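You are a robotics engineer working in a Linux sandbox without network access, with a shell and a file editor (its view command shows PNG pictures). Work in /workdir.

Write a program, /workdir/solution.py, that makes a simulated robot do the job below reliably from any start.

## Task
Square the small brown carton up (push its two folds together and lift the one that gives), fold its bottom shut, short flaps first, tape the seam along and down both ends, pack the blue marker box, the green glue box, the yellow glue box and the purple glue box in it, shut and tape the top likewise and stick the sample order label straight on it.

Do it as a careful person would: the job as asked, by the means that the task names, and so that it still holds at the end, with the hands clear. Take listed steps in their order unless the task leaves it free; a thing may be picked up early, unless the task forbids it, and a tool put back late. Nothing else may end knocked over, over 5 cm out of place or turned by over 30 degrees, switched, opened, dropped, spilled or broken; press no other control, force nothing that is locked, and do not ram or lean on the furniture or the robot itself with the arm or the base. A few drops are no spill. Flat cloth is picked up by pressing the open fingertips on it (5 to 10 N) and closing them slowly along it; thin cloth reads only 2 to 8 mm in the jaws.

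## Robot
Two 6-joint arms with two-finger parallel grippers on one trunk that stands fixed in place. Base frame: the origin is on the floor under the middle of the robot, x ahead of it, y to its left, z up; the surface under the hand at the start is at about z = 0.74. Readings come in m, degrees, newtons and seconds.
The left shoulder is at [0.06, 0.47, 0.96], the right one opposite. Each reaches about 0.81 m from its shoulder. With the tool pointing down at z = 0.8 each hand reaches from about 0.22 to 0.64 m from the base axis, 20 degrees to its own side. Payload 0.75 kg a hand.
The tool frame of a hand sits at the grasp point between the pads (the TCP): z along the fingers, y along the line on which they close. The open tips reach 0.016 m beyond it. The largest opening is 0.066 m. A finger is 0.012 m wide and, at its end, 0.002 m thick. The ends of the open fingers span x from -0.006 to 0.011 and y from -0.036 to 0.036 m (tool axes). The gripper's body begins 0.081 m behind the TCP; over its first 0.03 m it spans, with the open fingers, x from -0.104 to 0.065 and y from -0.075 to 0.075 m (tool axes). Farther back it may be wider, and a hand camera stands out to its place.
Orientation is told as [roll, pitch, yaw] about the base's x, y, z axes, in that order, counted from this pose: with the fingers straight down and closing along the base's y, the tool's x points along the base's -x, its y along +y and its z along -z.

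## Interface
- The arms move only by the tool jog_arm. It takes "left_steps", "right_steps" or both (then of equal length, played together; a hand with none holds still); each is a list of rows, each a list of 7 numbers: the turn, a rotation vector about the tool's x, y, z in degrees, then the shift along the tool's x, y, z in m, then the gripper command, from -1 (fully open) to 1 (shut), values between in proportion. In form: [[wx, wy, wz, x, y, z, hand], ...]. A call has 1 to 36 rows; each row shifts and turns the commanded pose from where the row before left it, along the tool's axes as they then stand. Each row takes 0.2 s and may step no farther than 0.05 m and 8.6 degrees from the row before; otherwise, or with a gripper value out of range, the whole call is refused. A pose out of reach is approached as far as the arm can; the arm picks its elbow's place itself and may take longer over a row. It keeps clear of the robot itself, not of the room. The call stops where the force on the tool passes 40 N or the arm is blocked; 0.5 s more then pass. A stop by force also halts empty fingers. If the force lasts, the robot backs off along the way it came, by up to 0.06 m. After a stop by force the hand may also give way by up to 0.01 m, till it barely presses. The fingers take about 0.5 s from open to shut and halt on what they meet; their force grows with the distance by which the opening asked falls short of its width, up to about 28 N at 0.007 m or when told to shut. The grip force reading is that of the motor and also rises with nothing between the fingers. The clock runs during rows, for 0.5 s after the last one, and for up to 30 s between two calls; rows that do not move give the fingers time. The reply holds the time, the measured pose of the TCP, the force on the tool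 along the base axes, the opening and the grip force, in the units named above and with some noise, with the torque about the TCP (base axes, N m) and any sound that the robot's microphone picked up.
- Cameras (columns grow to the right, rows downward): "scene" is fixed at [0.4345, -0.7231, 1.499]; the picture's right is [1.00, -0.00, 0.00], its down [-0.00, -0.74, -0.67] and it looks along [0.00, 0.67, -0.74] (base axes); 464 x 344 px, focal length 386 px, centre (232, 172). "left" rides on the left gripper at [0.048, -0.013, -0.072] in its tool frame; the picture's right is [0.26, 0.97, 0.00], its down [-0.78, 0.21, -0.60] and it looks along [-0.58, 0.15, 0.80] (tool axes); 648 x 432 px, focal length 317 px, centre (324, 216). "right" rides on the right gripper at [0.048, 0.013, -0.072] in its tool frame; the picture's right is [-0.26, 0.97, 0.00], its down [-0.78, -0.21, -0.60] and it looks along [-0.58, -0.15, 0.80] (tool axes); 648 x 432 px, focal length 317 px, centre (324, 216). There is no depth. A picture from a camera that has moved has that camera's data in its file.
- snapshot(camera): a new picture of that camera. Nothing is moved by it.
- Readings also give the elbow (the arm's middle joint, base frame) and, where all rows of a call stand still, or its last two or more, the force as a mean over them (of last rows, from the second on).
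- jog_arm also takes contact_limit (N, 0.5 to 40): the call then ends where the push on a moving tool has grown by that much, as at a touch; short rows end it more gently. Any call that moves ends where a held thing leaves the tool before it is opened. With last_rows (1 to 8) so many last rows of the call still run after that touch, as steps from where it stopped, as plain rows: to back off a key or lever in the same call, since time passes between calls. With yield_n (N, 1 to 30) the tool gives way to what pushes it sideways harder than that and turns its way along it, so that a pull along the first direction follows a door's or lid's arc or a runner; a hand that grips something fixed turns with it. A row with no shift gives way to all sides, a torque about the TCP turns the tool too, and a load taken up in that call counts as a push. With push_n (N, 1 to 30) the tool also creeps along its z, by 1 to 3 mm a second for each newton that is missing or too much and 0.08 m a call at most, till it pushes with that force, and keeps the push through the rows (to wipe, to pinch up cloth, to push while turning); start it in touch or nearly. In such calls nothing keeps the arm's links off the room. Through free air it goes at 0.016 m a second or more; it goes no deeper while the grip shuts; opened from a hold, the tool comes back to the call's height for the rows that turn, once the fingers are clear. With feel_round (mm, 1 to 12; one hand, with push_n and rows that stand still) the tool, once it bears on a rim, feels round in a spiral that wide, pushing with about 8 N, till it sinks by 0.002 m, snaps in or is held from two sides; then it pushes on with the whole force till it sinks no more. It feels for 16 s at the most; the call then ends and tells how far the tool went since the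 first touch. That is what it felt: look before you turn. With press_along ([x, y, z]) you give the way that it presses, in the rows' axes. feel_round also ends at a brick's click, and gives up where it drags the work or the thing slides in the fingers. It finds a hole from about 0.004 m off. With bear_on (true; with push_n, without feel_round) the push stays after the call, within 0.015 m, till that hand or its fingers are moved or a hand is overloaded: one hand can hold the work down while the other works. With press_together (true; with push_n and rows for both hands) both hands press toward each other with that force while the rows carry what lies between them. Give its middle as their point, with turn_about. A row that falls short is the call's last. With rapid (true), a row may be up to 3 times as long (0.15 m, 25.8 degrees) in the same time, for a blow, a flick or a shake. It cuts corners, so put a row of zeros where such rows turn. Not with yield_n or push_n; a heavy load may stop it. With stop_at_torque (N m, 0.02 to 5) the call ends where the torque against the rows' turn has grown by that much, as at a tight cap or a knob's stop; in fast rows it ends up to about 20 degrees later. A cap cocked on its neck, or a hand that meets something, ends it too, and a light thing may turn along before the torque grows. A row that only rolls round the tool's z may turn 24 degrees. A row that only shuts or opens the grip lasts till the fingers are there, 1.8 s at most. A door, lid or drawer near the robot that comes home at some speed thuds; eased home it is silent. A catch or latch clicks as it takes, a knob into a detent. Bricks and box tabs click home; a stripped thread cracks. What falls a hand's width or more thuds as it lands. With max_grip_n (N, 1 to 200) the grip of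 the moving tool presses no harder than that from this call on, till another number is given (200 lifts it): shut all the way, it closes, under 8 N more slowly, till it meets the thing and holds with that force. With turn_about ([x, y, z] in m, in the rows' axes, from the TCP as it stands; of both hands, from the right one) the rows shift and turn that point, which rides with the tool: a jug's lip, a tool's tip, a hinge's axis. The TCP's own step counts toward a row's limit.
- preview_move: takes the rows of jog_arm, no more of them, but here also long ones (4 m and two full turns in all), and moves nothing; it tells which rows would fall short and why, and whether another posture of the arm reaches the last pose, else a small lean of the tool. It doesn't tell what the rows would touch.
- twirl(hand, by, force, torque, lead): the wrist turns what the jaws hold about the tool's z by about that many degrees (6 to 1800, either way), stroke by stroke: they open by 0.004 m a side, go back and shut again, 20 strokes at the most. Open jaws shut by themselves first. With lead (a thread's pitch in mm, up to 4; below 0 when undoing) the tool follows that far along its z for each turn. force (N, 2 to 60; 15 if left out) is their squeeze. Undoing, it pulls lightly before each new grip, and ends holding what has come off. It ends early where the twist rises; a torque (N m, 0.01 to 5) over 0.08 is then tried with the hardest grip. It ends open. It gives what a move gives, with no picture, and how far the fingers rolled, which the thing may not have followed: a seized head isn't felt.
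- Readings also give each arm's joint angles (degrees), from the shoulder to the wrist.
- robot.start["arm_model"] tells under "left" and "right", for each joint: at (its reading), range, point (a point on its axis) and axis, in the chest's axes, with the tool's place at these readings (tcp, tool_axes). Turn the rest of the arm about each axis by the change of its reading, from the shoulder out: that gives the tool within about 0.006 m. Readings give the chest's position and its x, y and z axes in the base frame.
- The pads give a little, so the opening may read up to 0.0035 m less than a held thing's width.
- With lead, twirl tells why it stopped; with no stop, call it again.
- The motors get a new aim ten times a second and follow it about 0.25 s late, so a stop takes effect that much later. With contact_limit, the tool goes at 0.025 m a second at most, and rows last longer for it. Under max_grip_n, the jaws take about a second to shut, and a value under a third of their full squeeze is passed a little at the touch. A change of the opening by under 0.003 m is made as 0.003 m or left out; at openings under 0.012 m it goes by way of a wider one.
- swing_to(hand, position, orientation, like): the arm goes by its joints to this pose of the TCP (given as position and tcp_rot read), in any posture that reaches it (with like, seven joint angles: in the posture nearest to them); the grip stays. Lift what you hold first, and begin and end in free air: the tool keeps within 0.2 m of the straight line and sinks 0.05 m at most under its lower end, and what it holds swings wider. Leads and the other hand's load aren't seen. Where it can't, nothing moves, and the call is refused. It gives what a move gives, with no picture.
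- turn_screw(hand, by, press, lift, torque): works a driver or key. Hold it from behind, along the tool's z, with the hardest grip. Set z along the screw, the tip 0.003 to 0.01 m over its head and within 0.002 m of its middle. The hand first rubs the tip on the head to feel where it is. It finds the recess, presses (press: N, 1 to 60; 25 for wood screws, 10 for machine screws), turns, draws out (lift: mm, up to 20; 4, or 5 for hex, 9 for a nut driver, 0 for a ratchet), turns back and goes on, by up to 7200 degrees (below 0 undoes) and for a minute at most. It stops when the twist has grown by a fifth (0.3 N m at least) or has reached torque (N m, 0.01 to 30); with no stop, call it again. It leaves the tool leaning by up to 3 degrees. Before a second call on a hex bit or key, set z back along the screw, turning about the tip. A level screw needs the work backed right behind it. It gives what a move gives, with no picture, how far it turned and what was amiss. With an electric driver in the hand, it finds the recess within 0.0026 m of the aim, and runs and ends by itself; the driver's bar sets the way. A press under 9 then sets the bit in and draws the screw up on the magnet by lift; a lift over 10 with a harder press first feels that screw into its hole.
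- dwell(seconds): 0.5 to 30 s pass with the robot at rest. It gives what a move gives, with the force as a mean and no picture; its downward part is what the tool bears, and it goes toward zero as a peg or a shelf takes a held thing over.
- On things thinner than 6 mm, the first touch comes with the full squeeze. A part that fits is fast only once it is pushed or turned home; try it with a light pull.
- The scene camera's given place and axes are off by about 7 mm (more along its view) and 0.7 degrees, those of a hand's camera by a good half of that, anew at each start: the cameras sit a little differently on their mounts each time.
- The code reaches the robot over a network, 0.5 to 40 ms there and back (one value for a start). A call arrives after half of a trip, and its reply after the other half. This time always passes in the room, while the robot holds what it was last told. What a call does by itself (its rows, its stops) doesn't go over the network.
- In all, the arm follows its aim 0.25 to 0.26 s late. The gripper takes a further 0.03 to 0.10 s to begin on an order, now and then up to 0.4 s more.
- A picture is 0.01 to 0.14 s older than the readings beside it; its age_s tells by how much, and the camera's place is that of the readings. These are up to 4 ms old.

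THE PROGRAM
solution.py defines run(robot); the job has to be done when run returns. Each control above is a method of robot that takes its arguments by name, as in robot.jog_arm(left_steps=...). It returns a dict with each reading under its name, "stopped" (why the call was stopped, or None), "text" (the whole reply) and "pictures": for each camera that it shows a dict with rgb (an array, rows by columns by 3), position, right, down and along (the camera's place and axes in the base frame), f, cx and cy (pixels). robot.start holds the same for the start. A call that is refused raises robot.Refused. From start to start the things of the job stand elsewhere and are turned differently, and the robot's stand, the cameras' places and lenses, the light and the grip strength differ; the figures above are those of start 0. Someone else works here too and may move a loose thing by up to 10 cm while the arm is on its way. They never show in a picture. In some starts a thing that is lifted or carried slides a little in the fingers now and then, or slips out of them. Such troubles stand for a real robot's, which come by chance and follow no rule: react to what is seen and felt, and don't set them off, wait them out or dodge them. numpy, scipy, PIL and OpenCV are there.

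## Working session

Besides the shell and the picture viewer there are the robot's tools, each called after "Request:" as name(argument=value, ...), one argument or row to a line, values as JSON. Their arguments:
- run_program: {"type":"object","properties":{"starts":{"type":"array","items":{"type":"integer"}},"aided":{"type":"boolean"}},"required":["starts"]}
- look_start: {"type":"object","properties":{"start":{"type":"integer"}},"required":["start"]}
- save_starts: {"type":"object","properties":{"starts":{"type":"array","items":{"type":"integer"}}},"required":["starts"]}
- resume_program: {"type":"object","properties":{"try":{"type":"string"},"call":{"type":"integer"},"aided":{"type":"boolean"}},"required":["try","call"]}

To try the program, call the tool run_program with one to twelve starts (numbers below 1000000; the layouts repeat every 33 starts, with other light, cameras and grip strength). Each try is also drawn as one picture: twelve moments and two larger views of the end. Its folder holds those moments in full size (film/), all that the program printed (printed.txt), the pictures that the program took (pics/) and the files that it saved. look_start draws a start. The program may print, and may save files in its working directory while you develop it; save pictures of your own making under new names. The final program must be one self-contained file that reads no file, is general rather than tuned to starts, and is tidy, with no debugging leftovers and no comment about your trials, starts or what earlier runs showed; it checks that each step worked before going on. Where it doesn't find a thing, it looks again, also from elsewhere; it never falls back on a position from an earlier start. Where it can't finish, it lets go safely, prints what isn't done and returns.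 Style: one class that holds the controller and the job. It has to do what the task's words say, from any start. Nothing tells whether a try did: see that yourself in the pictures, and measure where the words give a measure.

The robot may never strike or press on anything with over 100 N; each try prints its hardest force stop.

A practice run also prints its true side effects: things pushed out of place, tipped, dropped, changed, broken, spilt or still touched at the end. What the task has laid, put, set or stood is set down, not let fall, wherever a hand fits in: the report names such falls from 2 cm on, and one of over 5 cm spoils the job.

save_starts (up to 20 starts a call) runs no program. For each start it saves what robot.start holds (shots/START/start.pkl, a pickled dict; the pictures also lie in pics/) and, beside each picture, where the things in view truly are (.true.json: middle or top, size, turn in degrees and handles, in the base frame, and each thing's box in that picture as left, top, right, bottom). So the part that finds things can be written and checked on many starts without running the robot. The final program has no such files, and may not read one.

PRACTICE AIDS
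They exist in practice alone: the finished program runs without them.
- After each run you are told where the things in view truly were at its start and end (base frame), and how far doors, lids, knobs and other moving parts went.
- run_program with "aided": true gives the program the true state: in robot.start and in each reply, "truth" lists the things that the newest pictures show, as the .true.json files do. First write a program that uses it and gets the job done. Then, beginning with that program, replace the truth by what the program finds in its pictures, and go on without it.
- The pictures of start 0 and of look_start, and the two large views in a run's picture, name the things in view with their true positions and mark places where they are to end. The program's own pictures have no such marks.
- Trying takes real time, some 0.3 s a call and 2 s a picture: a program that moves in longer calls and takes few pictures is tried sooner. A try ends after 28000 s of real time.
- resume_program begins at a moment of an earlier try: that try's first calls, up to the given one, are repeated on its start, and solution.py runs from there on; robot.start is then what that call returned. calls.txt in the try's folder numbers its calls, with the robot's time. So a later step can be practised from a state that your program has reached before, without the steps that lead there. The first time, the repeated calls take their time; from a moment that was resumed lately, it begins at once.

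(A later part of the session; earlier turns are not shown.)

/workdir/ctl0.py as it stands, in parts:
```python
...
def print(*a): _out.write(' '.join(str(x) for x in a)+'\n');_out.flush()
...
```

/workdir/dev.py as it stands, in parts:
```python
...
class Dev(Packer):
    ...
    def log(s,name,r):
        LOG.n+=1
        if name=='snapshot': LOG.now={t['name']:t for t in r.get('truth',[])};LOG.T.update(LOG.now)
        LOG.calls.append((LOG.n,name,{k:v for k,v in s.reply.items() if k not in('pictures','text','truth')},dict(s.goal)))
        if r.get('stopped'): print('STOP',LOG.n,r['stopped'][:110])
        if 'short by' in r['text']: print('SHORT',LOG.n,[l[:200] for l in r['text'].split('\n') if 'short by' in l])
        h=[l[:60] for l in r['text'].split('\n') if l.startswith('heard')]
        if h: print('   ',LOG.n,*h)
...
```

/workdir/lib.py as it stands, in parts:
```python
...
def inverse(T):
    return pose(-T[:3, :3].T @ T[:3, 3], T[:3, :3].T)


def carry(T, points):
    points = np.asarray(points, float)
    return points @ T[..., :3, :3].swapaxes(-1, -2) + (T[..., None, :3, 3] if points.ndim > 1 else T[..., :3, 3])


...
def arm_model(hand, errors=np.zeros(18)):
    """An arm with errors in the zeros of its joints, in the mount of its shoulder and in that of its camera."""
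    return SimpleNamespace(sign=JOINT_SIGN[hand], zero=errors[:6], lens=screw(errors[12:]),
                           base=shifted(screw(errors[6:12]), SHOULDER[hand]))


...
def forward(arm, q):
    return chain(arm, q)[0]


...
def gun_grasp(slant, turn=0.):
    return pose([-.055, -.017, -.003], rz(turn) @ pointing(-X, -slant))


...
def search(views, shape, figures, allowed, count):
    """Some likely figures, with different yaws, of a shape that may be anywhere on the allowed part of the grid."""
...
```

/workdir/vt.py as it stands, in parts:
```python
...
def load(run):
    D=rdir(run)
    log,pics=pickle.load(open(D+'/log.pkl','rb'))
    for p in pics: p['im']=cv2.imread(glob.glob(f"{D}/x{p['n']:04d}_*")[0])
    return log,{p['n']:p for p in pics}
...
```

```bash
cd /workdir; cat dev.py | head -120
```

```text
import pickle,base64,traceback,time
np.set_printoptions(precision=3,suppress=True,linewidth=200)
_out=open('out.txt','w')
def print(*a): _out.write(' '.join(str(x) for x in a)[:400 if 'Trying' not in a[0] else 130]+'\n');_out.flush()
def I(v): return '('+','.join(str(int(round(x))) for x in v)+')'
LOG=SimpleNamespace(n=0,T={},states={},views=[],step=0,calls=[],film=[],fits=[])
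def true_place(T,n,stance):
    try:
        if n=='carton':
            P={k[19:]:t for k,t in T.items() if k.startswith('small brown carton')};t=P['']
            if stance=='flat': return np.r_[(np.array(t['centre'])+rz(t['yaw'])@X*.085)[:2],t['yaw']]
            W={k:np.array(P[k+' wall']['centre']) for k in('left','right','back') if k+' wall' in P};o=np.array(t['centre'])
            if 'back' in W: return np.r_[((o+W['back'])/2)[:2],t['yaw']]
            return None
        t=[T[k] for k in T if {'label':'order label','gun':'tape gun','blue':'blue marker'}.get(n,n) in k][0]
        return np.r_[t['centre'][:2],t['yaw']+(90 if n=='label' else 0)]
    except (KeyError,IndexError): return None
class Dev(Packer):
    def call(s,name,**a):
        if s.rehearsal: return None
        s.robot.last={'text':'','stopped':'refused'}
        try: return Packer.call(s,name,**a)
        finally: s.log(name,s.robot.last)
    def log(s,name,r):
        LOG.n+=1
        if name=='snapshot': LOG.now={t['name']:t for t in r.get('truth',[])};LOG.T.update(LOG.now)
        LOG.calls.append((LOG.n,name,{k:v for k,v in s.reply.items() if k not in('pictures','text','truth')},dict(s.goal)))
        if r.get('stopped'): print('STOP',LOG.n,r['stopped'][:110])
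        if 'short by' in r['text']: print('SHORT',LOG.n,[l[:200] for l in r['text'].split('\n') if 'short by' in l])
        h=[l[:60] for l in r['text'].split('\n') if l.startswith('heard')]
        if h: print('   ',LOG.n,*h)
    def picture(s,hand):
        v=Packer.picture(s,hand)
        if LOG.step or KEEP: LOG.views.append(dict(vars(v),odds={},rgb=cv2.imencode('.png',v.rgb)[1],n=LOG.n,step=LOG.step,truth=LOG.now,tool={h:s.tool(h) for h in HANDS},place=dict(s.place),stance=s.stance,held=dict(s.held)))
        return v
    def recognise(s,name,views,within,*a):
        b=s.place.get(name);LOG.fits=[];ok=Packer.recognise(s,name,views,within,*a);f=s.place.get(name);t=true_place(LOG.T,name,s.stance)
        if (LOG.step and (within or name!='carton')) or not ok: print('  see',LOG.n,name,'' if ok else 'NOT',*([] if f is None else [I(np.r_[f[:2]*1e3,f[2:]]),'' if b is None else 'moved'+I(np.r_[(f-b)[:2]*1e3,f[2]-b[2]]),'' if t is None else 'err'+I(np.r_[(f[:2]-t[:2])*1e3,wrap(f[2]-t[2],180)])]),*['%.2f %d'%(x.share,x.count) for x in sorted(LOG.fits,key=lambda x:-x.share)[:2]],*[s.stance,len(LOG.fits)]*(len(LOG.fits)>1))
        return ok
    def find_label(s):
        if s.rehearsal: return Packer.find_label(s)
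        f=Packer.find_label(s);print('  label',None if f is None else I(f*[1e3,1e3,1]),'%.2f %d'%(LOG.fits[-1].share,LOG.fits[-1].count));return f
    def inspect(s,*h,**k):
        LOG.fits=[];ok=Packer.inspect(s,*h,**k)
        if LOG.fits:
            f=max(LOG.fits,key=lambda f:f.count*f.share);o='';t=LOG.T.get('blue tape gun')
            if t and s.held[h[0]].name=='gun':
                W=inverse(s.tool(RIGHT)@s.held[RIGHT].pose);a,b=carry(W,t['centre']),carry(W,t['handles'][0])-(-.094,-.017,0);o='true roller'+I((a+1.5*(a-b)*[0,1,1])*1e3)+' centre'+I(a*1e3)
            print('  inspect',LOG.n,I(f.figures*[1e3,1e3,1e3,1,1,1]),'%.2f %d'%(f.share,f.count),o)
        return ok
    def confirm(s,*a):
        try:
            LOG.fits=[];b=s.place[a[0]]
            try: return Packer.confirm(s,*a)
            finally:
                for f in LOG.fits: print('  conf',LOG.n,a[0],I((f.figures-b)[:3]*[1e3,1e3,1]),f.count,f.wrong)
        except Trouble as e:
            if not LENIENT: raise
            print('  (would stop)',e)
    def look_inside(s,n):
        if s.rehearsal: return Packer.look_inside(s,n)
        u=9,9
        try: u=Packer.look_inside(s,n);return u
        finally:
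            f=true_place(LOG.T,'carton','upright');o=f'  inside {n[0]}={u[0]*1e3:.0f},{u[1]*1e3:.0f}'
            for b in BOXES:
                t=[t for k,t in LOG.now.items() if k.startswith(b) and 'box' in k]
                if t and f is not None and b not in s.world: f[2]=wrap(f[2],180);o+=' '+b[0]+I(np.r_[carry(inverse(flat_pose(*f)),t[0]['centre'])*1e3,wrap(t[0]['yaw']-f[2],180),t[0]['tilt']])
            print(o)
    def cstr(s):
        o=''
        for t in sorted(LOG.now.values(),key=lambda t:t['name']):
            n=t['name']
            if n=='small brown carton': o=f"B{I(np.array(t['centre'])*1e3)} y{t['yaw']:.0f} t{t['tilt']} "+o
            elif 'now' in t and (abs(t['now'])>2.5) and 'back wall' not in n and 'right wall' not in n: o+=''.join(w[0] for w in n.split()[3:] if w!='flap').upper()+f"{t['now']:.0f} "
        return o
    def tell(s,tag='',hands=HANDS,snap=True):
        if s.rehearsal: return
        if snap: LOG.film.append((LOG.n+1,LOG.step,cv2.imencode('.jpg',s.call('snapshot',camera='scene')['pictures']['scene']['rgb'])[1]))
        o=f'[{LOG.n}] {tag} '
        for h in hands: o+=f"{h[0].upper()}{I(s.tool(h)[:3,3]*1e3)} e{I((s.tool(h)-s.target(h))[:3,3]*1e3)} F{I(s.reply[h+'_ft_force'])} g{s.opening(h)*1e3:.0f}| "
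        if snap and getattr(s.held[RIGHT],'name','')=='gun' and RIGHT in hands and 'blue tape gun' in LOG.now:
            t=LOG.now['blue tape gun'];T=s.tool(RIGHT);y=T[:3,1]*np.sign(s.held[RIGHT].pose[1,1]);d=np.array(t['centre'])-t['handles'][0];x=unit(d-y*(d@y))
            G=pose(t['centre'],np.c_[x,y,np.cross(x,y)])@pose(R=rz(np.degrees(np.arcsin(d@y/norm(d))-np.arcsin(.017/norm(d)))));W=inverse(s.rim()@pose(.002*Z))
            o+='roller'+I(carry(W@G,ROLLER)*1e3)+' model'+I(carry(W@T@s.held[RIGHT].pose,ROLLER)*1e3)+' '
        print(o+(s.cstr() if snap else ''))
    def move(s,*marks,**o):
        try: Packer.move(s,*marks,**o)
        finally:
            if LOG.step in VERBOSE and not s.rehearsal: s.tell('',[h for h in HANDS if any(h in m for m in marks)])
    def follow(s,*a):
        f=Packer.follow(s,*a);s.tell(f'follow {f*1e3:.0f}',[RIGHT]);return f
    def route(s,h,end,k):
        c=s.clearance(h,end)
        if c<.012: print('  tight',h,'%.0f'%(c*1e3))
        return Packer.route(s,h,end,k)
    def perform(s,action,variants=((),),hands=HANDS,touching=()):
        def told(*v):
            a,w=(v[1].func,v[1].args) if v and isinstance(v[-1],partial) else (action,v)
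            if not s.rehearsal: print('  do',getattr(a,'__name__',None) or a.func.__name__,str([x if isinstance(x,(str,int)) else round(float(x),3) for x in w if np.isscalar(x)]),[s.flip[h] for h in hands])
            return action(*v)
        return Packer.perform(s,told,variants,hands,touching)
    def attempt(s,title,step):
        if title not in s.steps(): return Packer.attempt(s,title,step)
        k=list(s.steps()).index(title)
        if k<FIRST: return True

        LOG.step=k;LOG.states[k]=(LOG.n,pickle.dumps({k:v for k,v in vars(s).items() if k not in('robot','reply')}),pickle.dumps(LOG.T))
        if k>LAST: raise KeyboardInterrupt
        print(f'== {k} {title} n{LOG.n} t{s.reply["time"]:.0f}')
        try: return Packer.attempt(s,title,step)
        finally:
            if FILM: s.tell('end',[])
_fit=fit
def fit(*a,**k):
    f=_fit(*a,**k);LOG.fits.append(f);return f
class Proxy:
    def __init__(s,r): s.r=r;s.start=r.start;s.Refused=r.Refused
```

```bash
cd /workdir; ls runs/156_start616/pics | awk -F_ '$1>440 && $1<530' | grep png | tr '\n' ' '; cat > t_616b.py <<'E'
import sys,pickle,lib,cv2
from lib import *
np.set_printoptions(precision=1,suppress=True,linewidth=220)
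d=sys.argv[1]
L=pickle.load(open(f'runs/{d}/log.pkl','rb'))
ims=[]
for v in L['views']:
    if v['held'][RIGHT] is not None and getattr(v['held'][RIGHT],'name','')=='gun':
        t=v['truth'].get('blue tape gun')
        W=inverse(v['tool'][RIGHT]@v['held'][RIGHT].pose)
        print(v['n'],v['step'],v.get('hand'),None if t is None else (carry(W,t['centre'])*1e3,(carry(W,t['handles'][0])-(-.094,-.017,0))*1e3))
        if v.get('hand')==RIGHT: ims.append(cv2.imdecode(v['rgb'],1)[...,::-1])
print(L['views'][0].keys())
if ims:
    while len(ims)%2: ims.append(ims[0]*0)
    cv2.imwrite('v/a.png',np.vstack([np.hstack(ims[i:i+2]) for i in range(0,len(ims),2)]))
E
python3 t_616b.py 156_start616
```

```text
441_right.png 442_scene.png 443_scene.png 446_scene.png 453_left.png 454_right.png 455_scene.png 456_scene.png 459_right.png 463_right.png 472_left.png 473_right.png 477_scene.png 485_scene.png 501_scene.png 508_left.png 509_scene.png 510_scene.png 521_left.png 522_right.png 525_left.png 526_right.png 529_left.png 178 6 left (array([-4.3, -5.5, -0.7]), array([-4.2, -3.5,  1.2]))
179 6 right (array([-4.3, -5.5, -0.7]), array([-4.2, -3.5,  1.2]))
183 6 scene (array([-0. , -2.3,  7.1]), array([ 0.7, -1.2,  7.8]))
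217 6 left (array([6.7, 0.9, 4.9]), array([6.2, 7.4, 6.8]))
218 6 scene (array([6.7, 0.9, 4.9]), array([6.2, 7.4, 6.8]))
442 16 left (array([-4.2, -4.8, -1.6]), array([-3.3, -3.3, -5.9]))
443 16 right (array([-4.2, -4.8, -1.6]), array([-3.3, -3.3, -5.9]))
447 16 scene (array([ 0.8, -2.1, -1.8]), array([ 1.4, -1. , -1.2]))
478 16 left (array([ 6.4,  2.1, -2.4]), array([ 5.8,  7. , -1.9]))
479 16 scene (array([ 6.4,  2.1, -2.4]), array([ 5.8,  7. , -1.9]))
dict_keys(['hand', 'pose', 'rgb', 'odds', 'fingers', 'white', 'f', 'centre', 'q', 'mount', 'n', 'step', 'truth', 'tool', 'place', 'stance', 'held'])
```

```bash
cd /workdir; ls runs/156_start616/film; python3 - <<'E'
import cv2,numpy as np
d='runs/156_start616/pics/'
ims=[cv2.imread(d+n) for n in ('501_scene.png','509_scene.png','510_scene.png','644_scene.png')]
cv2.imwrite('v/a.png',cv2.resize(np.vstack([np.hstack(ims[:2]),np.hstack(ims[2:])]),None,fx=1.5,fy=1.5))
E
cat runs/156_start616/printed.txt | tail; grep -l "held thing left" runs/*/out.txt | wc -l
```

```text
00_0s.png
01_112s.png
02_217s.png
03_304s.png
04_439s.png
05_533s.png
06_632s.png
07_790s.png
08_812s.png
09_895s.png
10_1015s.png
11_1095s.png
40
```

View /workdir/v/a.png

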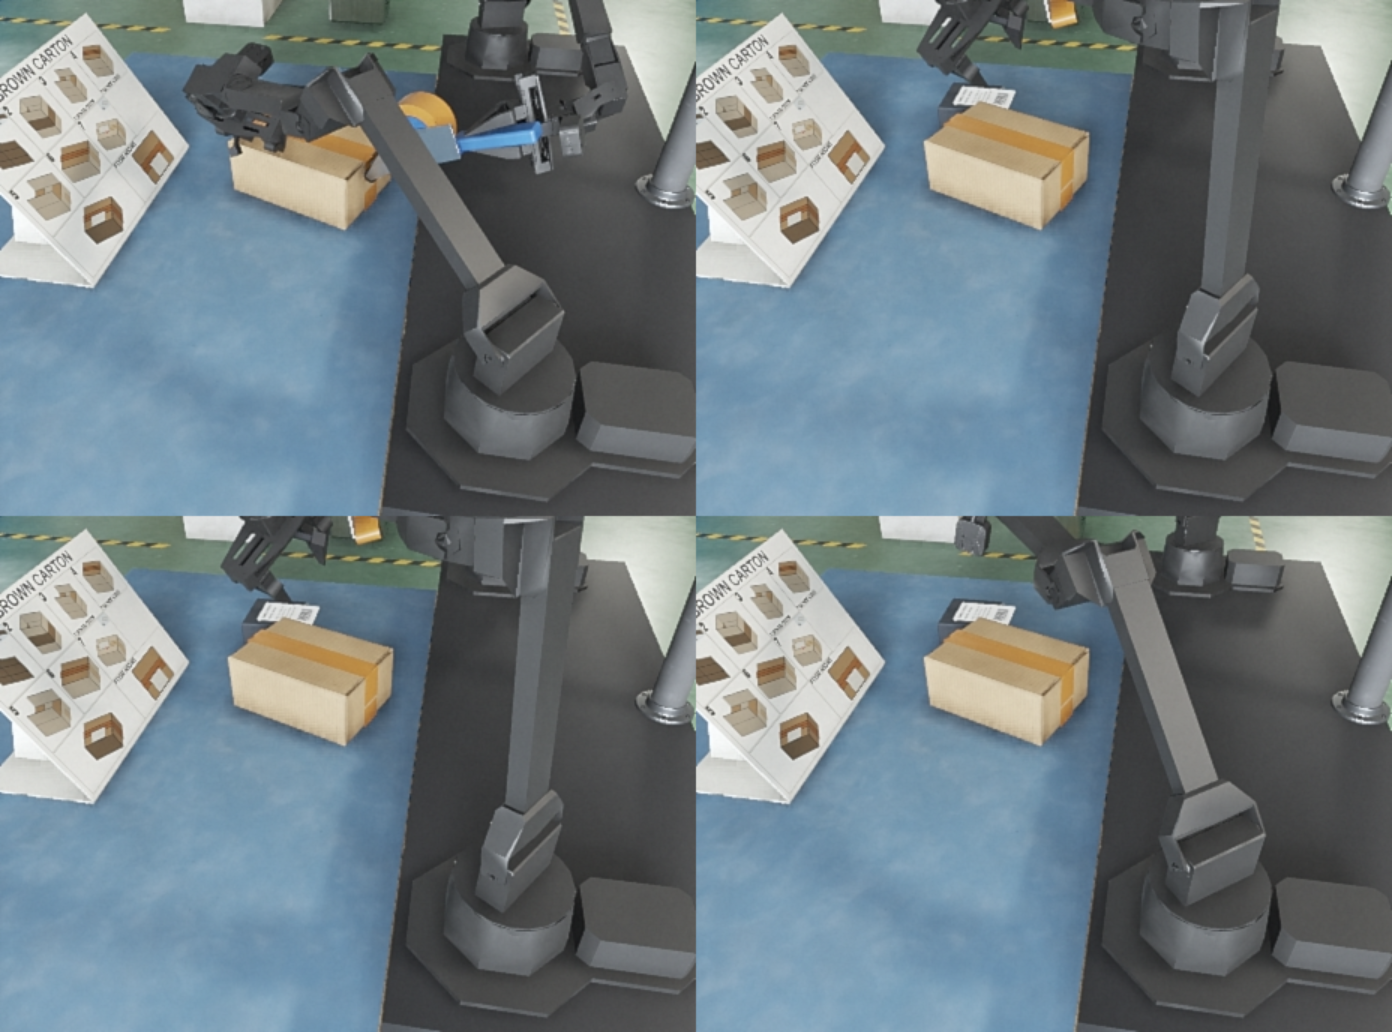

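```bash
cd /workdir; cat > t_sl2.py <<'E'
import sys,glob,pickle,re,lib,os
from lib import *
np.set_printoptions(precision=0,suppress=True,linewidth=220)
G=inverse(gun_grasp(54));arm=arm_model(RIGHT)
tot=0;carry_t=0
for f in sorted(glob.glob('runs/1[0-9][0-9]_start*/log.pkl')):
    try: L=pickle.load(open(f,'rb'))
    except Exception as e: continue
    C=L['calls'];st=sorted((v[0],k) for k,v in L['states'].items())
    took=0
    for a,b in zip(C,C[1:]):
        ra,rb=a[2],b[2]
        step=([k for n,k in st if n<b[0]] or [-1])[-1]
        if step not in (6,7,16,17): continue
        ha=.018<ra['right_finger_gap']<.026 and ra['right_grasp_force']>15
        if ha: took=1;carry_t+=rb['time']-ra['time']
        if ha and rb['right_finger_gap']<.012:
            T=forward(arm,np.delete(rb['right_joint angles'],2))@G
            T0=forward(arm,np.delete(ra['right_joint angles'],2))@G
            print(f.split('/')[1],b[0],'step',step,'from',T0[:3,3]*1e3,'at',T[:3,3]*1e3,'zz',T[2,2]*100//1,'xz',T[2,0]*100//1,'grip %.0f'%ra['right_grasp_force'])
    tot+=took
print(tot,carry_t)
E
python3 t_sl2.py; grep -h "held thing left" runs/1[2-5]*/printed.txt | sort | uniq -c | sort -rn | cut -c1-110 | head -30
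```

```text
106_start129 167 step 6 from [ 447. -520.  764.] at [ 449. -519.  837.] zz 99.0 xz -6.0 grip 28
119_start216 199 step 6 from [ 567. -597.  768.] at [ 570. -600.  828.] zz 99.0 xz -4.0 grip 33
143_start369 175 step 6 from [ 453. -519.  857.] at [ 465. -537.  911.] zz 62.0 xz -40.0 grip 33
147_start418 234 step 7 from [ 363. -410. 1088.] at [ 386. -482. 1058.] zz 32.0 xz -91.0 grip 33
154_start608 473 step 16 from [ 481. -211. 1080.] at [ 474. -210. 1093.] zz 20.0 xz -52.0 grip 32
156_start616 482 step 17 from [ 363. -410. 1086.] at [ 395. -500. 1053.] zz 30.0 xz -88.0 grip 33
101 21807.499999999935
      5 Trying to make room: stopped in row 4 (left hand): the held thing left the tool; the commanded pose is
      2 Trying to pack the green box: stopped in row 4 (left hand): the held thing left the tool; the commande
      1 stopped in row 35 (right hand): the held thing left the tool; the commanded pose is now the measured o
      1 Trying to tape the top: stopped in row 35 (right hand): the held thing left the tool; the commanded po
      1 Trying to tape the top: stopped in row 2 (right hand): the held thing left the tool; the commanded pos
      1 Trying to pack the green box: stopped in row 14 (left hand): the held thing left the tool; the command
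      1 Trying to pack the blue box: stopped in row 5 (left hand): the held thing left the tool; the commanded
      1 Trying to make room: stopped in row 6 (left hand): the held thing left the tool; the commanded pose is
      1 Trying to make room: stopped in row 11 (left hand): the held thing left the tool; the commanded pose i
      1 Trying to make room: stopped in row 10 (left hand): the held thing left the tool; the commanded pose i
```

```bash
cd /workdir; cat src/30_see.py; grep -h "Trying to tape" runs/1[1-5]*/printed.txt runs/1[1-5]*/out.txt | cut -c1-100 | sort | uniq -c | sort -rn
```

```text
    # ---- Seeing

    def shape(self, name, stance=None):
        return partial(carton_shape, stance or self.stance) if name == 'carton' else partial(resting_shape, name)

    def spread(self, name, stance=None):
        return np.array([.03, .03, 15] + LOOSENESS[stance or self.stance] * (name == 'carton'))

    def note(self, name, figures):
        """Keep where a thing is, and the room that it takes up."""
        self.place[name] = figures = np.array(figures, float)
        if name == 'gun':
            self.world[name] = gun_solids(resting(name, figures))
        elif name == 'label':
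            self.world['feeder'] = [cuboid(flat_pose(*figures), FEEDER, (.025, 0, FEEDER[2] / 2))]
        if name != 'gun':
            self.world[name], = self.shape(name)(figures).values()

    def picture(self, camera):
        shot = self.call('snapshot', camera=camera)['pictures'][camera]
        told = pose(shot['position'], np.column_stack([shot['right'], shot['down'], shot['along']]))
        view = SimpleNamespace(hand=camera, pose=told @ self.lens, rgb=np.ascontiguousarray(shot['rgb']), odds={}, fingers=[],
                               white=self.white.get(camera), f=shot['f'], centre=np.array([shot['cx'], shot['cy']]) - .5)
        if camera in HANDS:
            self.mount[camera], view.q = inverse(self.read(camera)) @ told, self.joints(camera)
            view.mount = inverse(forward(self.nominal[camera], view.q)) @ told
            view.pose = camera_pose(view, self.arm[camera])
            view.fingers = finger_outlines(view, self.tool(camera), self.opening(camera))
        return view

    def vantage(self, hand, point, offset):
        """A free posture in which the camera sees a point, clear of the fingers, from about this offset."""
        for nearer in np.arange(0, 1, .1):
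            eye = point + offset + nearer * (SHOULDER[hand] + (.2, -.1 * SIDE[hand], .25) - point - offset)
            camera = pose(eye, frame(point - eye, X) @ rz(np.arange(0, 360, 15)) @ rx(-15))
            q = postures(self.arm[hand], camera @ inverse(self.mount[hand])).reshape(-1, 6)
            q = q[(leeway(q) > 6) & (np.abs(q[:, 4]) > 15)]
            q = q[self.clearance(hand, q) > .04] if len(q) else q
            if len(q):
                return min(q, key=lambda p: np.abs(p - self.goal[hand]).sum() + np.abs(p - REST).sum())
        return REST

    def guesses(self, name, views, within):
        """Ways in which a thing may stand: as it was last or, failing that, otherwise and within this distance of there."""
        stance, figures = self.stance, self.place.get(name, np.array([.45, 0, -90 * (name == 'carton')]))
        if name in self.place:
            yield stance, figures
        if not within:
            return
        ways = [(stance, figures)]
        if name == 'carton':
            early = stance in ('flat', 'lying') or (stance == 'upended' and figures[[5, 7]].max() < 45)
            ways = ways[:name in self.place] + [(way, np.r_[figures[:3], shear, flaps * 2])
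                                                for k, (way, shear, *flaps) in enumerate(STAGES) if way == stance or (early and k < 5)]
        floor = level(TABLE + .01)
        allowed = (norm(GRID - figures[:2]) < within) & (distance(floor, [self.table]) == 0)
        allowed &= distance(floor, self.solids((name, 'table', 'stand') + ('feeder',) * (name == 'label'))) > .01
        for way, start in ways:
            for found in search(views, self.shape(name, way), start, allowed, 2 if name == 'carton' else 4):
                yield way, found
        if name == 'carton' and name in self.place and within > .2:
            for step in product(np.arange(-2, 3) * .045, np.arange(-2, 3) * .045, (0, -25, 25, -50, 50)):
                yield stance, np.r_[figures[:3] + step, figures[3:]]

    def recognise(self, name, views, within, least=.65):
        """Find a thing in pictures, with at least this share of its outline in place."""
        fits = []
        for stance, figures in self.guesses(name, views, within):
            found = fit(views, self.shape(name, stance), figures, self.spread(name, stance))
            if found.share > least and found.count > 25:
                fits.append((found, stance))
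                if found.share > .85 and found.count > 40:
                    break
        if fits:
            found, self.stance = max(fits, key=lambda f: f[0].count * f[0].share ** 2)
            self.note(name, found.figures)
        return bool(fits)

    def watch(self, name, hands=HANDS):
        """Look at a thing from the sides, and from elsewhere if it isn't found there."""
        if self.rehearsal:
            return
        views, hands = [], [h for h in hands if not self.held[h]]
        self.park(*(h for h in HANDS if h not in hands))
        self.gap.update({h: OPEN for h in hands})
        for offset, within, least in ((-.08, .26, .33), .15, .72), ((-.2, .15, .4), .3, .65), ((.05, .3, .4), 2, .55):
            point = np.mean(self.world[name], axis=(0, 1))
            self.travel({h: self.vantage(h, point, np.array(offset) * (1, SIDE[h], 1)) for h in hands})
            views += [self.picture(h) for h in hands]
            if self.recognise(name, views, within, least):
                self.align_scene()
                return
        raise Trouble(f'the {name} is not to be seen')

    def confirm(self, name, camera='scene'):
        """With the hands over a thing, see that it is still there. What was doubted in this step has been looked at anew."""
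        if self.rehearsal:
            return None
        view, spread = self.picture(camera), self.spread(name)
        spread[3:] /= 10
        found = fit([view], self.shape(name), self.place[name], spread, .02)
        change = found.figures - self.place[name]
        there = found.wrong < found.count * (1 + (name == 'gun')) + 10 and norm(change[:2]) < .012 and abs(change[2]) < 6
        if not there and (name, camera) not in self.alarms:
            self.alarms.add((name, camera))
            self.doubtful.add(name)
            raise Trouble(f'the {name} is not where it was')
        if there and camera in HANDS and found.share > .8:
            self.note(name, found.figures)
        return view

    def inspect(self, hand, cameras, slide, droop=.5, twist=.5):
        """See that a thing is still in the hand, and how it sits there now. Returns whether that could be made out."""
        def shape(figures):
            return dict(list(posed_shape(held.name, T @ screw(figures) @ held.pose).items())[:1])

        if self.rehearsal:
            return True
        held, T = self.held[hand], self.tool(hand)
        self.expect(abs(self.opening(hand) - held.width) < .007, f'the {held.name} is no longer in the fingers')
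        views, spread = [self.picture(camera) for camera in cameras], np.array([slide, slide / 5, slide, droop, 5, twist])
        seats = [np.r_[-out * held.pose[:3, 2], 0, swing, 0] for out, swing in (GUN_SEATS if held.name == 'gun' else [(0, 0)])]
        found = max((fit(views, shape, seat, spread, .015) for seat in seats), key=lambda f: f.count * f.share)
        seen = found.share > .45 and found.count > 30
        if seen:
            held.pose, held.points = screw(found.figures) @ held.pose, carry(screw(found.figures), held.points)
        return seen

    def align_scene(self):
        """Make the scene camera agree with the hands' cameras on where the things are."""
        view = self.picture('scene')
        view.white = self.white.setdefault('scene', white_balance([view]))
        shapes = [self.shape(name)(self.place[name]) for name in self.place if name in self.world and name != 'label']
        self.lens = self.lens @ correction(view, shapes)

    def survey(self):
        """Tour the table with both cameras, work out the arms' errors from what they see, and find the things."""
        tour = SURVEY + self.random.normal(0, 2, SURVEY.shape) * bool(self.white)
        self.travel({h: tour[0] for h in HANDS})
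        views = []
        for q in tour:
            self.sweep({h: q for h in HANDS})
            views += [self.picture(h) for h in HANDS]
        self.white = {h: white_balance([view for view in views if view.hand == h]) for h in HANDS}
        pairs, rays = shared_points(views)
        arms = calibration(views, pairs, rays)
        self.expect(arms, 'the pictures do not fit together')
        self.arm, self.place = arms, {}
        self.world = {name: self.world[name] for name in ('table', 'stand')}
        for view in views:
            view.white, view.pose = self.white[view.hand], camera_pose(view, arms[view.hand])
        self.world['leaflet'] = leaflet_solids(triangulated(views, pairs, rays))
        self.table = table_top(views)
        for name in 'carton', 'gun', 'label', *BOXES:
            self.expect(self.recognise(name, views, 2, .55 - .02 * self.tries), f'the {name} is not to be seen')
        motion = levelling(views, [(self.shape(name), self.place[name]) for name in ('gun', *BOXES)])
        for hand in HANDS:
            arms[hand].base = motion @ arms[hand].base
        for view in views:
            view.pose = motion @ view.pose
        for name in self.place:
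            self.recognise(name, views, 0, .55)
        self.home = dict(self.place)
        self.align_scene()
        self.world['beside'] = [block([0, self.table[:, 1].max() + .03, 0], [2, 2, .8])]
      9 Trying to tape the top: the arms cannot get at it
      8 Trying to tape the top: the gun is not to be made out in the hand
      3 Trying to tape the top: the tape does not take on the far end
      3 Trying to tape the bottom: the tape does not take on the near end
      2 Trying to tape the top: the tape has torn on the seam
      2 Trying to tape the top: the tape does not take on the near end
      2 Trying to tape the bottom: the gun is not where it was
      1 Trying to tape the top: the gun sits badly in the hand
      1 Trying to tape the top: the gun is not to be seen
      1 Trying to tape the top: stopped in row 35 (right hand): the held thing left the tool; the commanded 
      1 Trying to tape the top: stopped in row 2 (right hand): the held thing left the tool; the commanded p
      1 Trying to tape the top: stopped in row 18 (right hand): the held thing left the tool; the commanded 
      1 Trying to tape the bottom: the tape does not take on the far end
      1 Trying to tape the bottom: the arms cannot get at it
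      1 Trying to tape the bottom: stopped in row 8 (right hand): the held thing left the tool; the commande
      1 Trying to tape the bottom: stopped in row 6 (right hand): the held thing left the tool; the commande
      1 Trying to tape the bottom: stopped in row 14 (right hand): the held thing left the tool; the command
      1 Trying to tape the bottom: stopped in row 11 (right hand): the held thing left the tool; the command
```

```bash
cd /workdir; cat > t_gs4.py <<'E'
import sys,glob,pickle,re,lib,os
from lib import *
np.set_printoptions(precision=0,suppress=True,linewidth=220)
G=inverse(gun_grasp(54));arm=arm_model(RIGHT)
seen=set()
for f in sorted(glob.glob('runs/1[45][0-9]_start*/log.pkl')):
    lay=int(re.search(r'start(\d+)',f)[1])%33
    if lay in seen: continue
    L=pickle.load(open(f,'rb'))
    if 8 not in L['states'] or 6 not in L['states']: continue
    seen.add(lay)
    S=pickle.loads(L['states'][6][1])
    C=[c for c in L['calls'] if L['states'][6][0]<c[0]<=L['states'][8][0]]
    held=[c for c in C if .018<c[2]['right_finger_gap']<.026 and c[2]['right_grasp_force']>15]
    show=[c for c in held if c[1]=='snapshot'][0][3][RIGHT]
    lift=held[1][3][RIGHT]
    back=[c for c in held if c[0]>L['states'][7][0]]
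    down=back[-3][3][RIGHT]
    def mz(a,b): return int((forward(arm,np.linspace(a,b,20))@G)[:,2,2].min()*100)
    print(lay,'home',S['home']['gun']*[1e3,1e3,1],'edge %.0f'%(S['table'][:,1].min()*1e3),'lift',lift,'show',show,'down',down,mz(lift,show),mz(show,down))
E
python3 t_gs4.py; cat src/06_solid.py | sed -n 1,114p | grep -n "def gun_grasp" -A8; grep -n "def gun_grasp" -A8 src/*.py
```

```text
9 home [ 392. -444.   11.] edge -635 lift [ -9. -23. 143.  21.  37. 134.] show [  53.  -12.  116.  -48.   37. -120.] down [ -2. -21. 127.   2.  60. 164.] 7 8
10 home [ 485. -584.   -3.] edge -740 lift [-30.   8. 142. 125.  26.  35.] show [  53.  -12.  116.  -45.   36. -118.] down [-29.   6. 142. 126.  23.  37.] 7 4
11 home [ 510. -539.   22.] edge -695 lift [-32.  16. 129.  90.  39.  49.] show [  53.  -12.  116.  -47.   37. -117.] down [-32.  14. 129.  89.  38.  52.] 22 21
12 home [ 487. -499.   10.] edge -695 lift [-19.   7. 144. 123.  26.  31.] show [  54.  -12.  116.  -49.   36. -119.] down [-19.   4. 144. 121.  25.  35.] 9 7
13 home [ 497. -448.   10.] edge -645 lift [ -7.   6. 145. 141.  23.  27.] show [  54.  -12.  115.  -48.   38. -116.] down [ -7.   4. 145. 140.  21.  30.] 3 1
14 home [ 410. -578.   18.] edge -740 lift [-51.   9. 142.  89.  44.  41.] show [  51.  -12.  116.  -42.   35. -119.] down [-52.   6. 142.  87.  45.  44.] 27 26
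16 home [ 408. -566.   14.] edge -745 lift [-49.   6. 144.  78.  50.  37.] show [  54.  -12.  116.  -49.   40. -122.] down [-49.   6. 142.  75.  51.  41.] 39 39
0 home [ 407. -562.    6.] edge -730 lift [-37. -11. 139.  44.  40.  94.] show [  53.  -12.  115.  -48.   38. -120.] down [-40.  -1. 151. 104.  35.  37.] 19 20
1 home [ 463. -589.   -6.] edge -750 lift [-31.   5. 147. 132.  28.  29.] show [  53.  -12.  116.  -47.   38. -116.] down [-31.   3. 147. 129.  26.  34.] 9 7
2 home [ 408. -471.   -9.] edge -640 lift [   8.  -20.  148.  -34.   24. -123.] show [  53.  -12.  116.  -46.   36. -115.] down [  16.   -5.  158. -122.   30.  -26.] 93 99
4 home [ 407. -568.    9.] edge -740 lift [-44.  -4. 143.  67.  40.  65.] show [  53.  -12.  116.  -47.   36. -117.] down [-49.   4. 145.  84.  45.  43.] 24 30
6 home [ 450. -522.   14.] edge -680 lift [-32.   5. 147. 107.  36.  35.] show [  53.  -12.  116.  -48.   38. -118.] down [-32.   3. 146. 104.  35.  39.] 21 19
7 home [ 394. -392.   11.] edge -585 lift [  8. -20. 128.   3.  58. 164.] show [  53.  -12.  116.  -47.   37. -121.] down [  14.  -20.  127.   -3.   60. -169.] 9 76
8 home [ 494. -446.   10.] edge -640 lift [ -6.   6. 145. 141.  24.  21.] show [  55.  -12.  115.  -50.   37. -119.] down [ -6.   4. 145. 138.  21.  24.] 3 1
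17 home [ 490. -498.   10.] edge -685 lift [-19.   8. 143. 123.  28.  31.] show [  54.  -12.  116.  -49.   36. -118.] down [-19.   5. 143. 120.  26.  34.] 10 8
18 home [ 567. -591.  -11.] edge -750 lift [-20.  16. 129. 150.  17.  24.] show [  53.  -12.  116.  -46.   39. -118.] down [-19.  14. 128. 153.  14.  23.] -6 -10
20 home [ 407. -399.   -3.] edge -590 lift [  17.  -21.  141.  -17.   34. -151.] show [  54.  -12.  115.  -48.   37. -121.] down [  23.   -6.  158. -134.   26.  -29.] 90 99
21 home [ 395. -549.   10.] edge -740 lift [-36. -15. 137.  36.  46.  99.] show [  52.  -13.  117.  -43.   36. -124.] down [-32. -12. 150.  81.  21.  74.] 18 5
23 home [ 443. -505.    1.] edge -680 lift [-17.  -0. 155. 142.  29.  16.] show [  54.  -12.  116.  -52.   38. -119.] down [-16.  -3. 155. 140.  26.  20.] 9 6
24 home [ 370. -526.   18.] edge -685 lift [-24. -20. 129.   9.  60. 134.] show [  54.  -12.  116.  -49.   36. -117.] down [-46.   2. 148.  78.  47.  42.] 14 35
25 home [ 470. -568.    8.] edge -740 lift [-34.   8. 142. 103.  35.  42.] show [  54.  -12.  116.  -50.   40. -117.] down [-34.   6. 142. 100.  35.  46.] 23 22
26 home [ 536. -530.    3.] edge -735 lift [-19.  12. 135. 133.  22.  30.] show [  52.  -13.  116.  -44.   37. -121.] down [-19.  10. 135. 132.  21.  33.] 1 0
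27 home [ 407. -588.   11.] edge -745 lift [-53.   8. 142.  84.  48.  38.] show [  52.  -12.  116.  -43.   36. -120.] down [-53.   7. 140.  82.  48.  42.] 31 30
19 home [ 625. -437.   -5.] edge -635 lift [   7.   22.  119. -145.   13.  -30.] show [  54.  -12.  117.  -51.   36. -117.] down [   7.   20.  118. -138.   12.  -37.] 98 98
15 home [ 556. -528.    5.] edge -685 lift [-17.  15. 130. 125.  22.  38.] show [  54.  -12.  116.  -49.   36. -115.] down [-17.  14. 130. 123.  20.  41.] 3 1
22 home [ 400. -390.   11.] edge -580 lift [  3. -22. 149.  25.  24. 145.] show [  52.  -12.  116.  -47.   39. -116.] down [  19.   -6.  159. -147.   27.  -16.] 3 98
71:def gun_grasp(slant, turn=0.):
72-    return pose([-.055, -.017, -.003], rz(turn) @ pointing(-X, -slant))
73-
74-
75-def label_grasp(turn, dip, yaw, x=0., z=0.):
76-    return pose((x, 0, z), ry(dip) @ rz(yaw)) @ tips(np.zeros(3), frame(X, -turn * Y))
77-
78-
79-def gun_solids(T):
src/06_solid.py:71:def gun_grasp(slant, turn=0.):
src/06_solid.py-72-    return pose([-.055, -.017, -.003], rz(turn) @ pointing(-X, -slant))
src/06_solid.py-73-
src/06_solid.py-74-
src/06_solid.py-75-def label_grasp(turn, dip, yaw, x=0., z=0.):
src/06_solid.py-76-    return pose((x, 0, z), ry(dip) @ rz(yaw)) @ tips(np.zeros(3), frame(X, -turn * Y))
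src/06_solid.py-77-
src/06_solid.py-78-
src/06_solid.py-79-def gun_solids(T):
```

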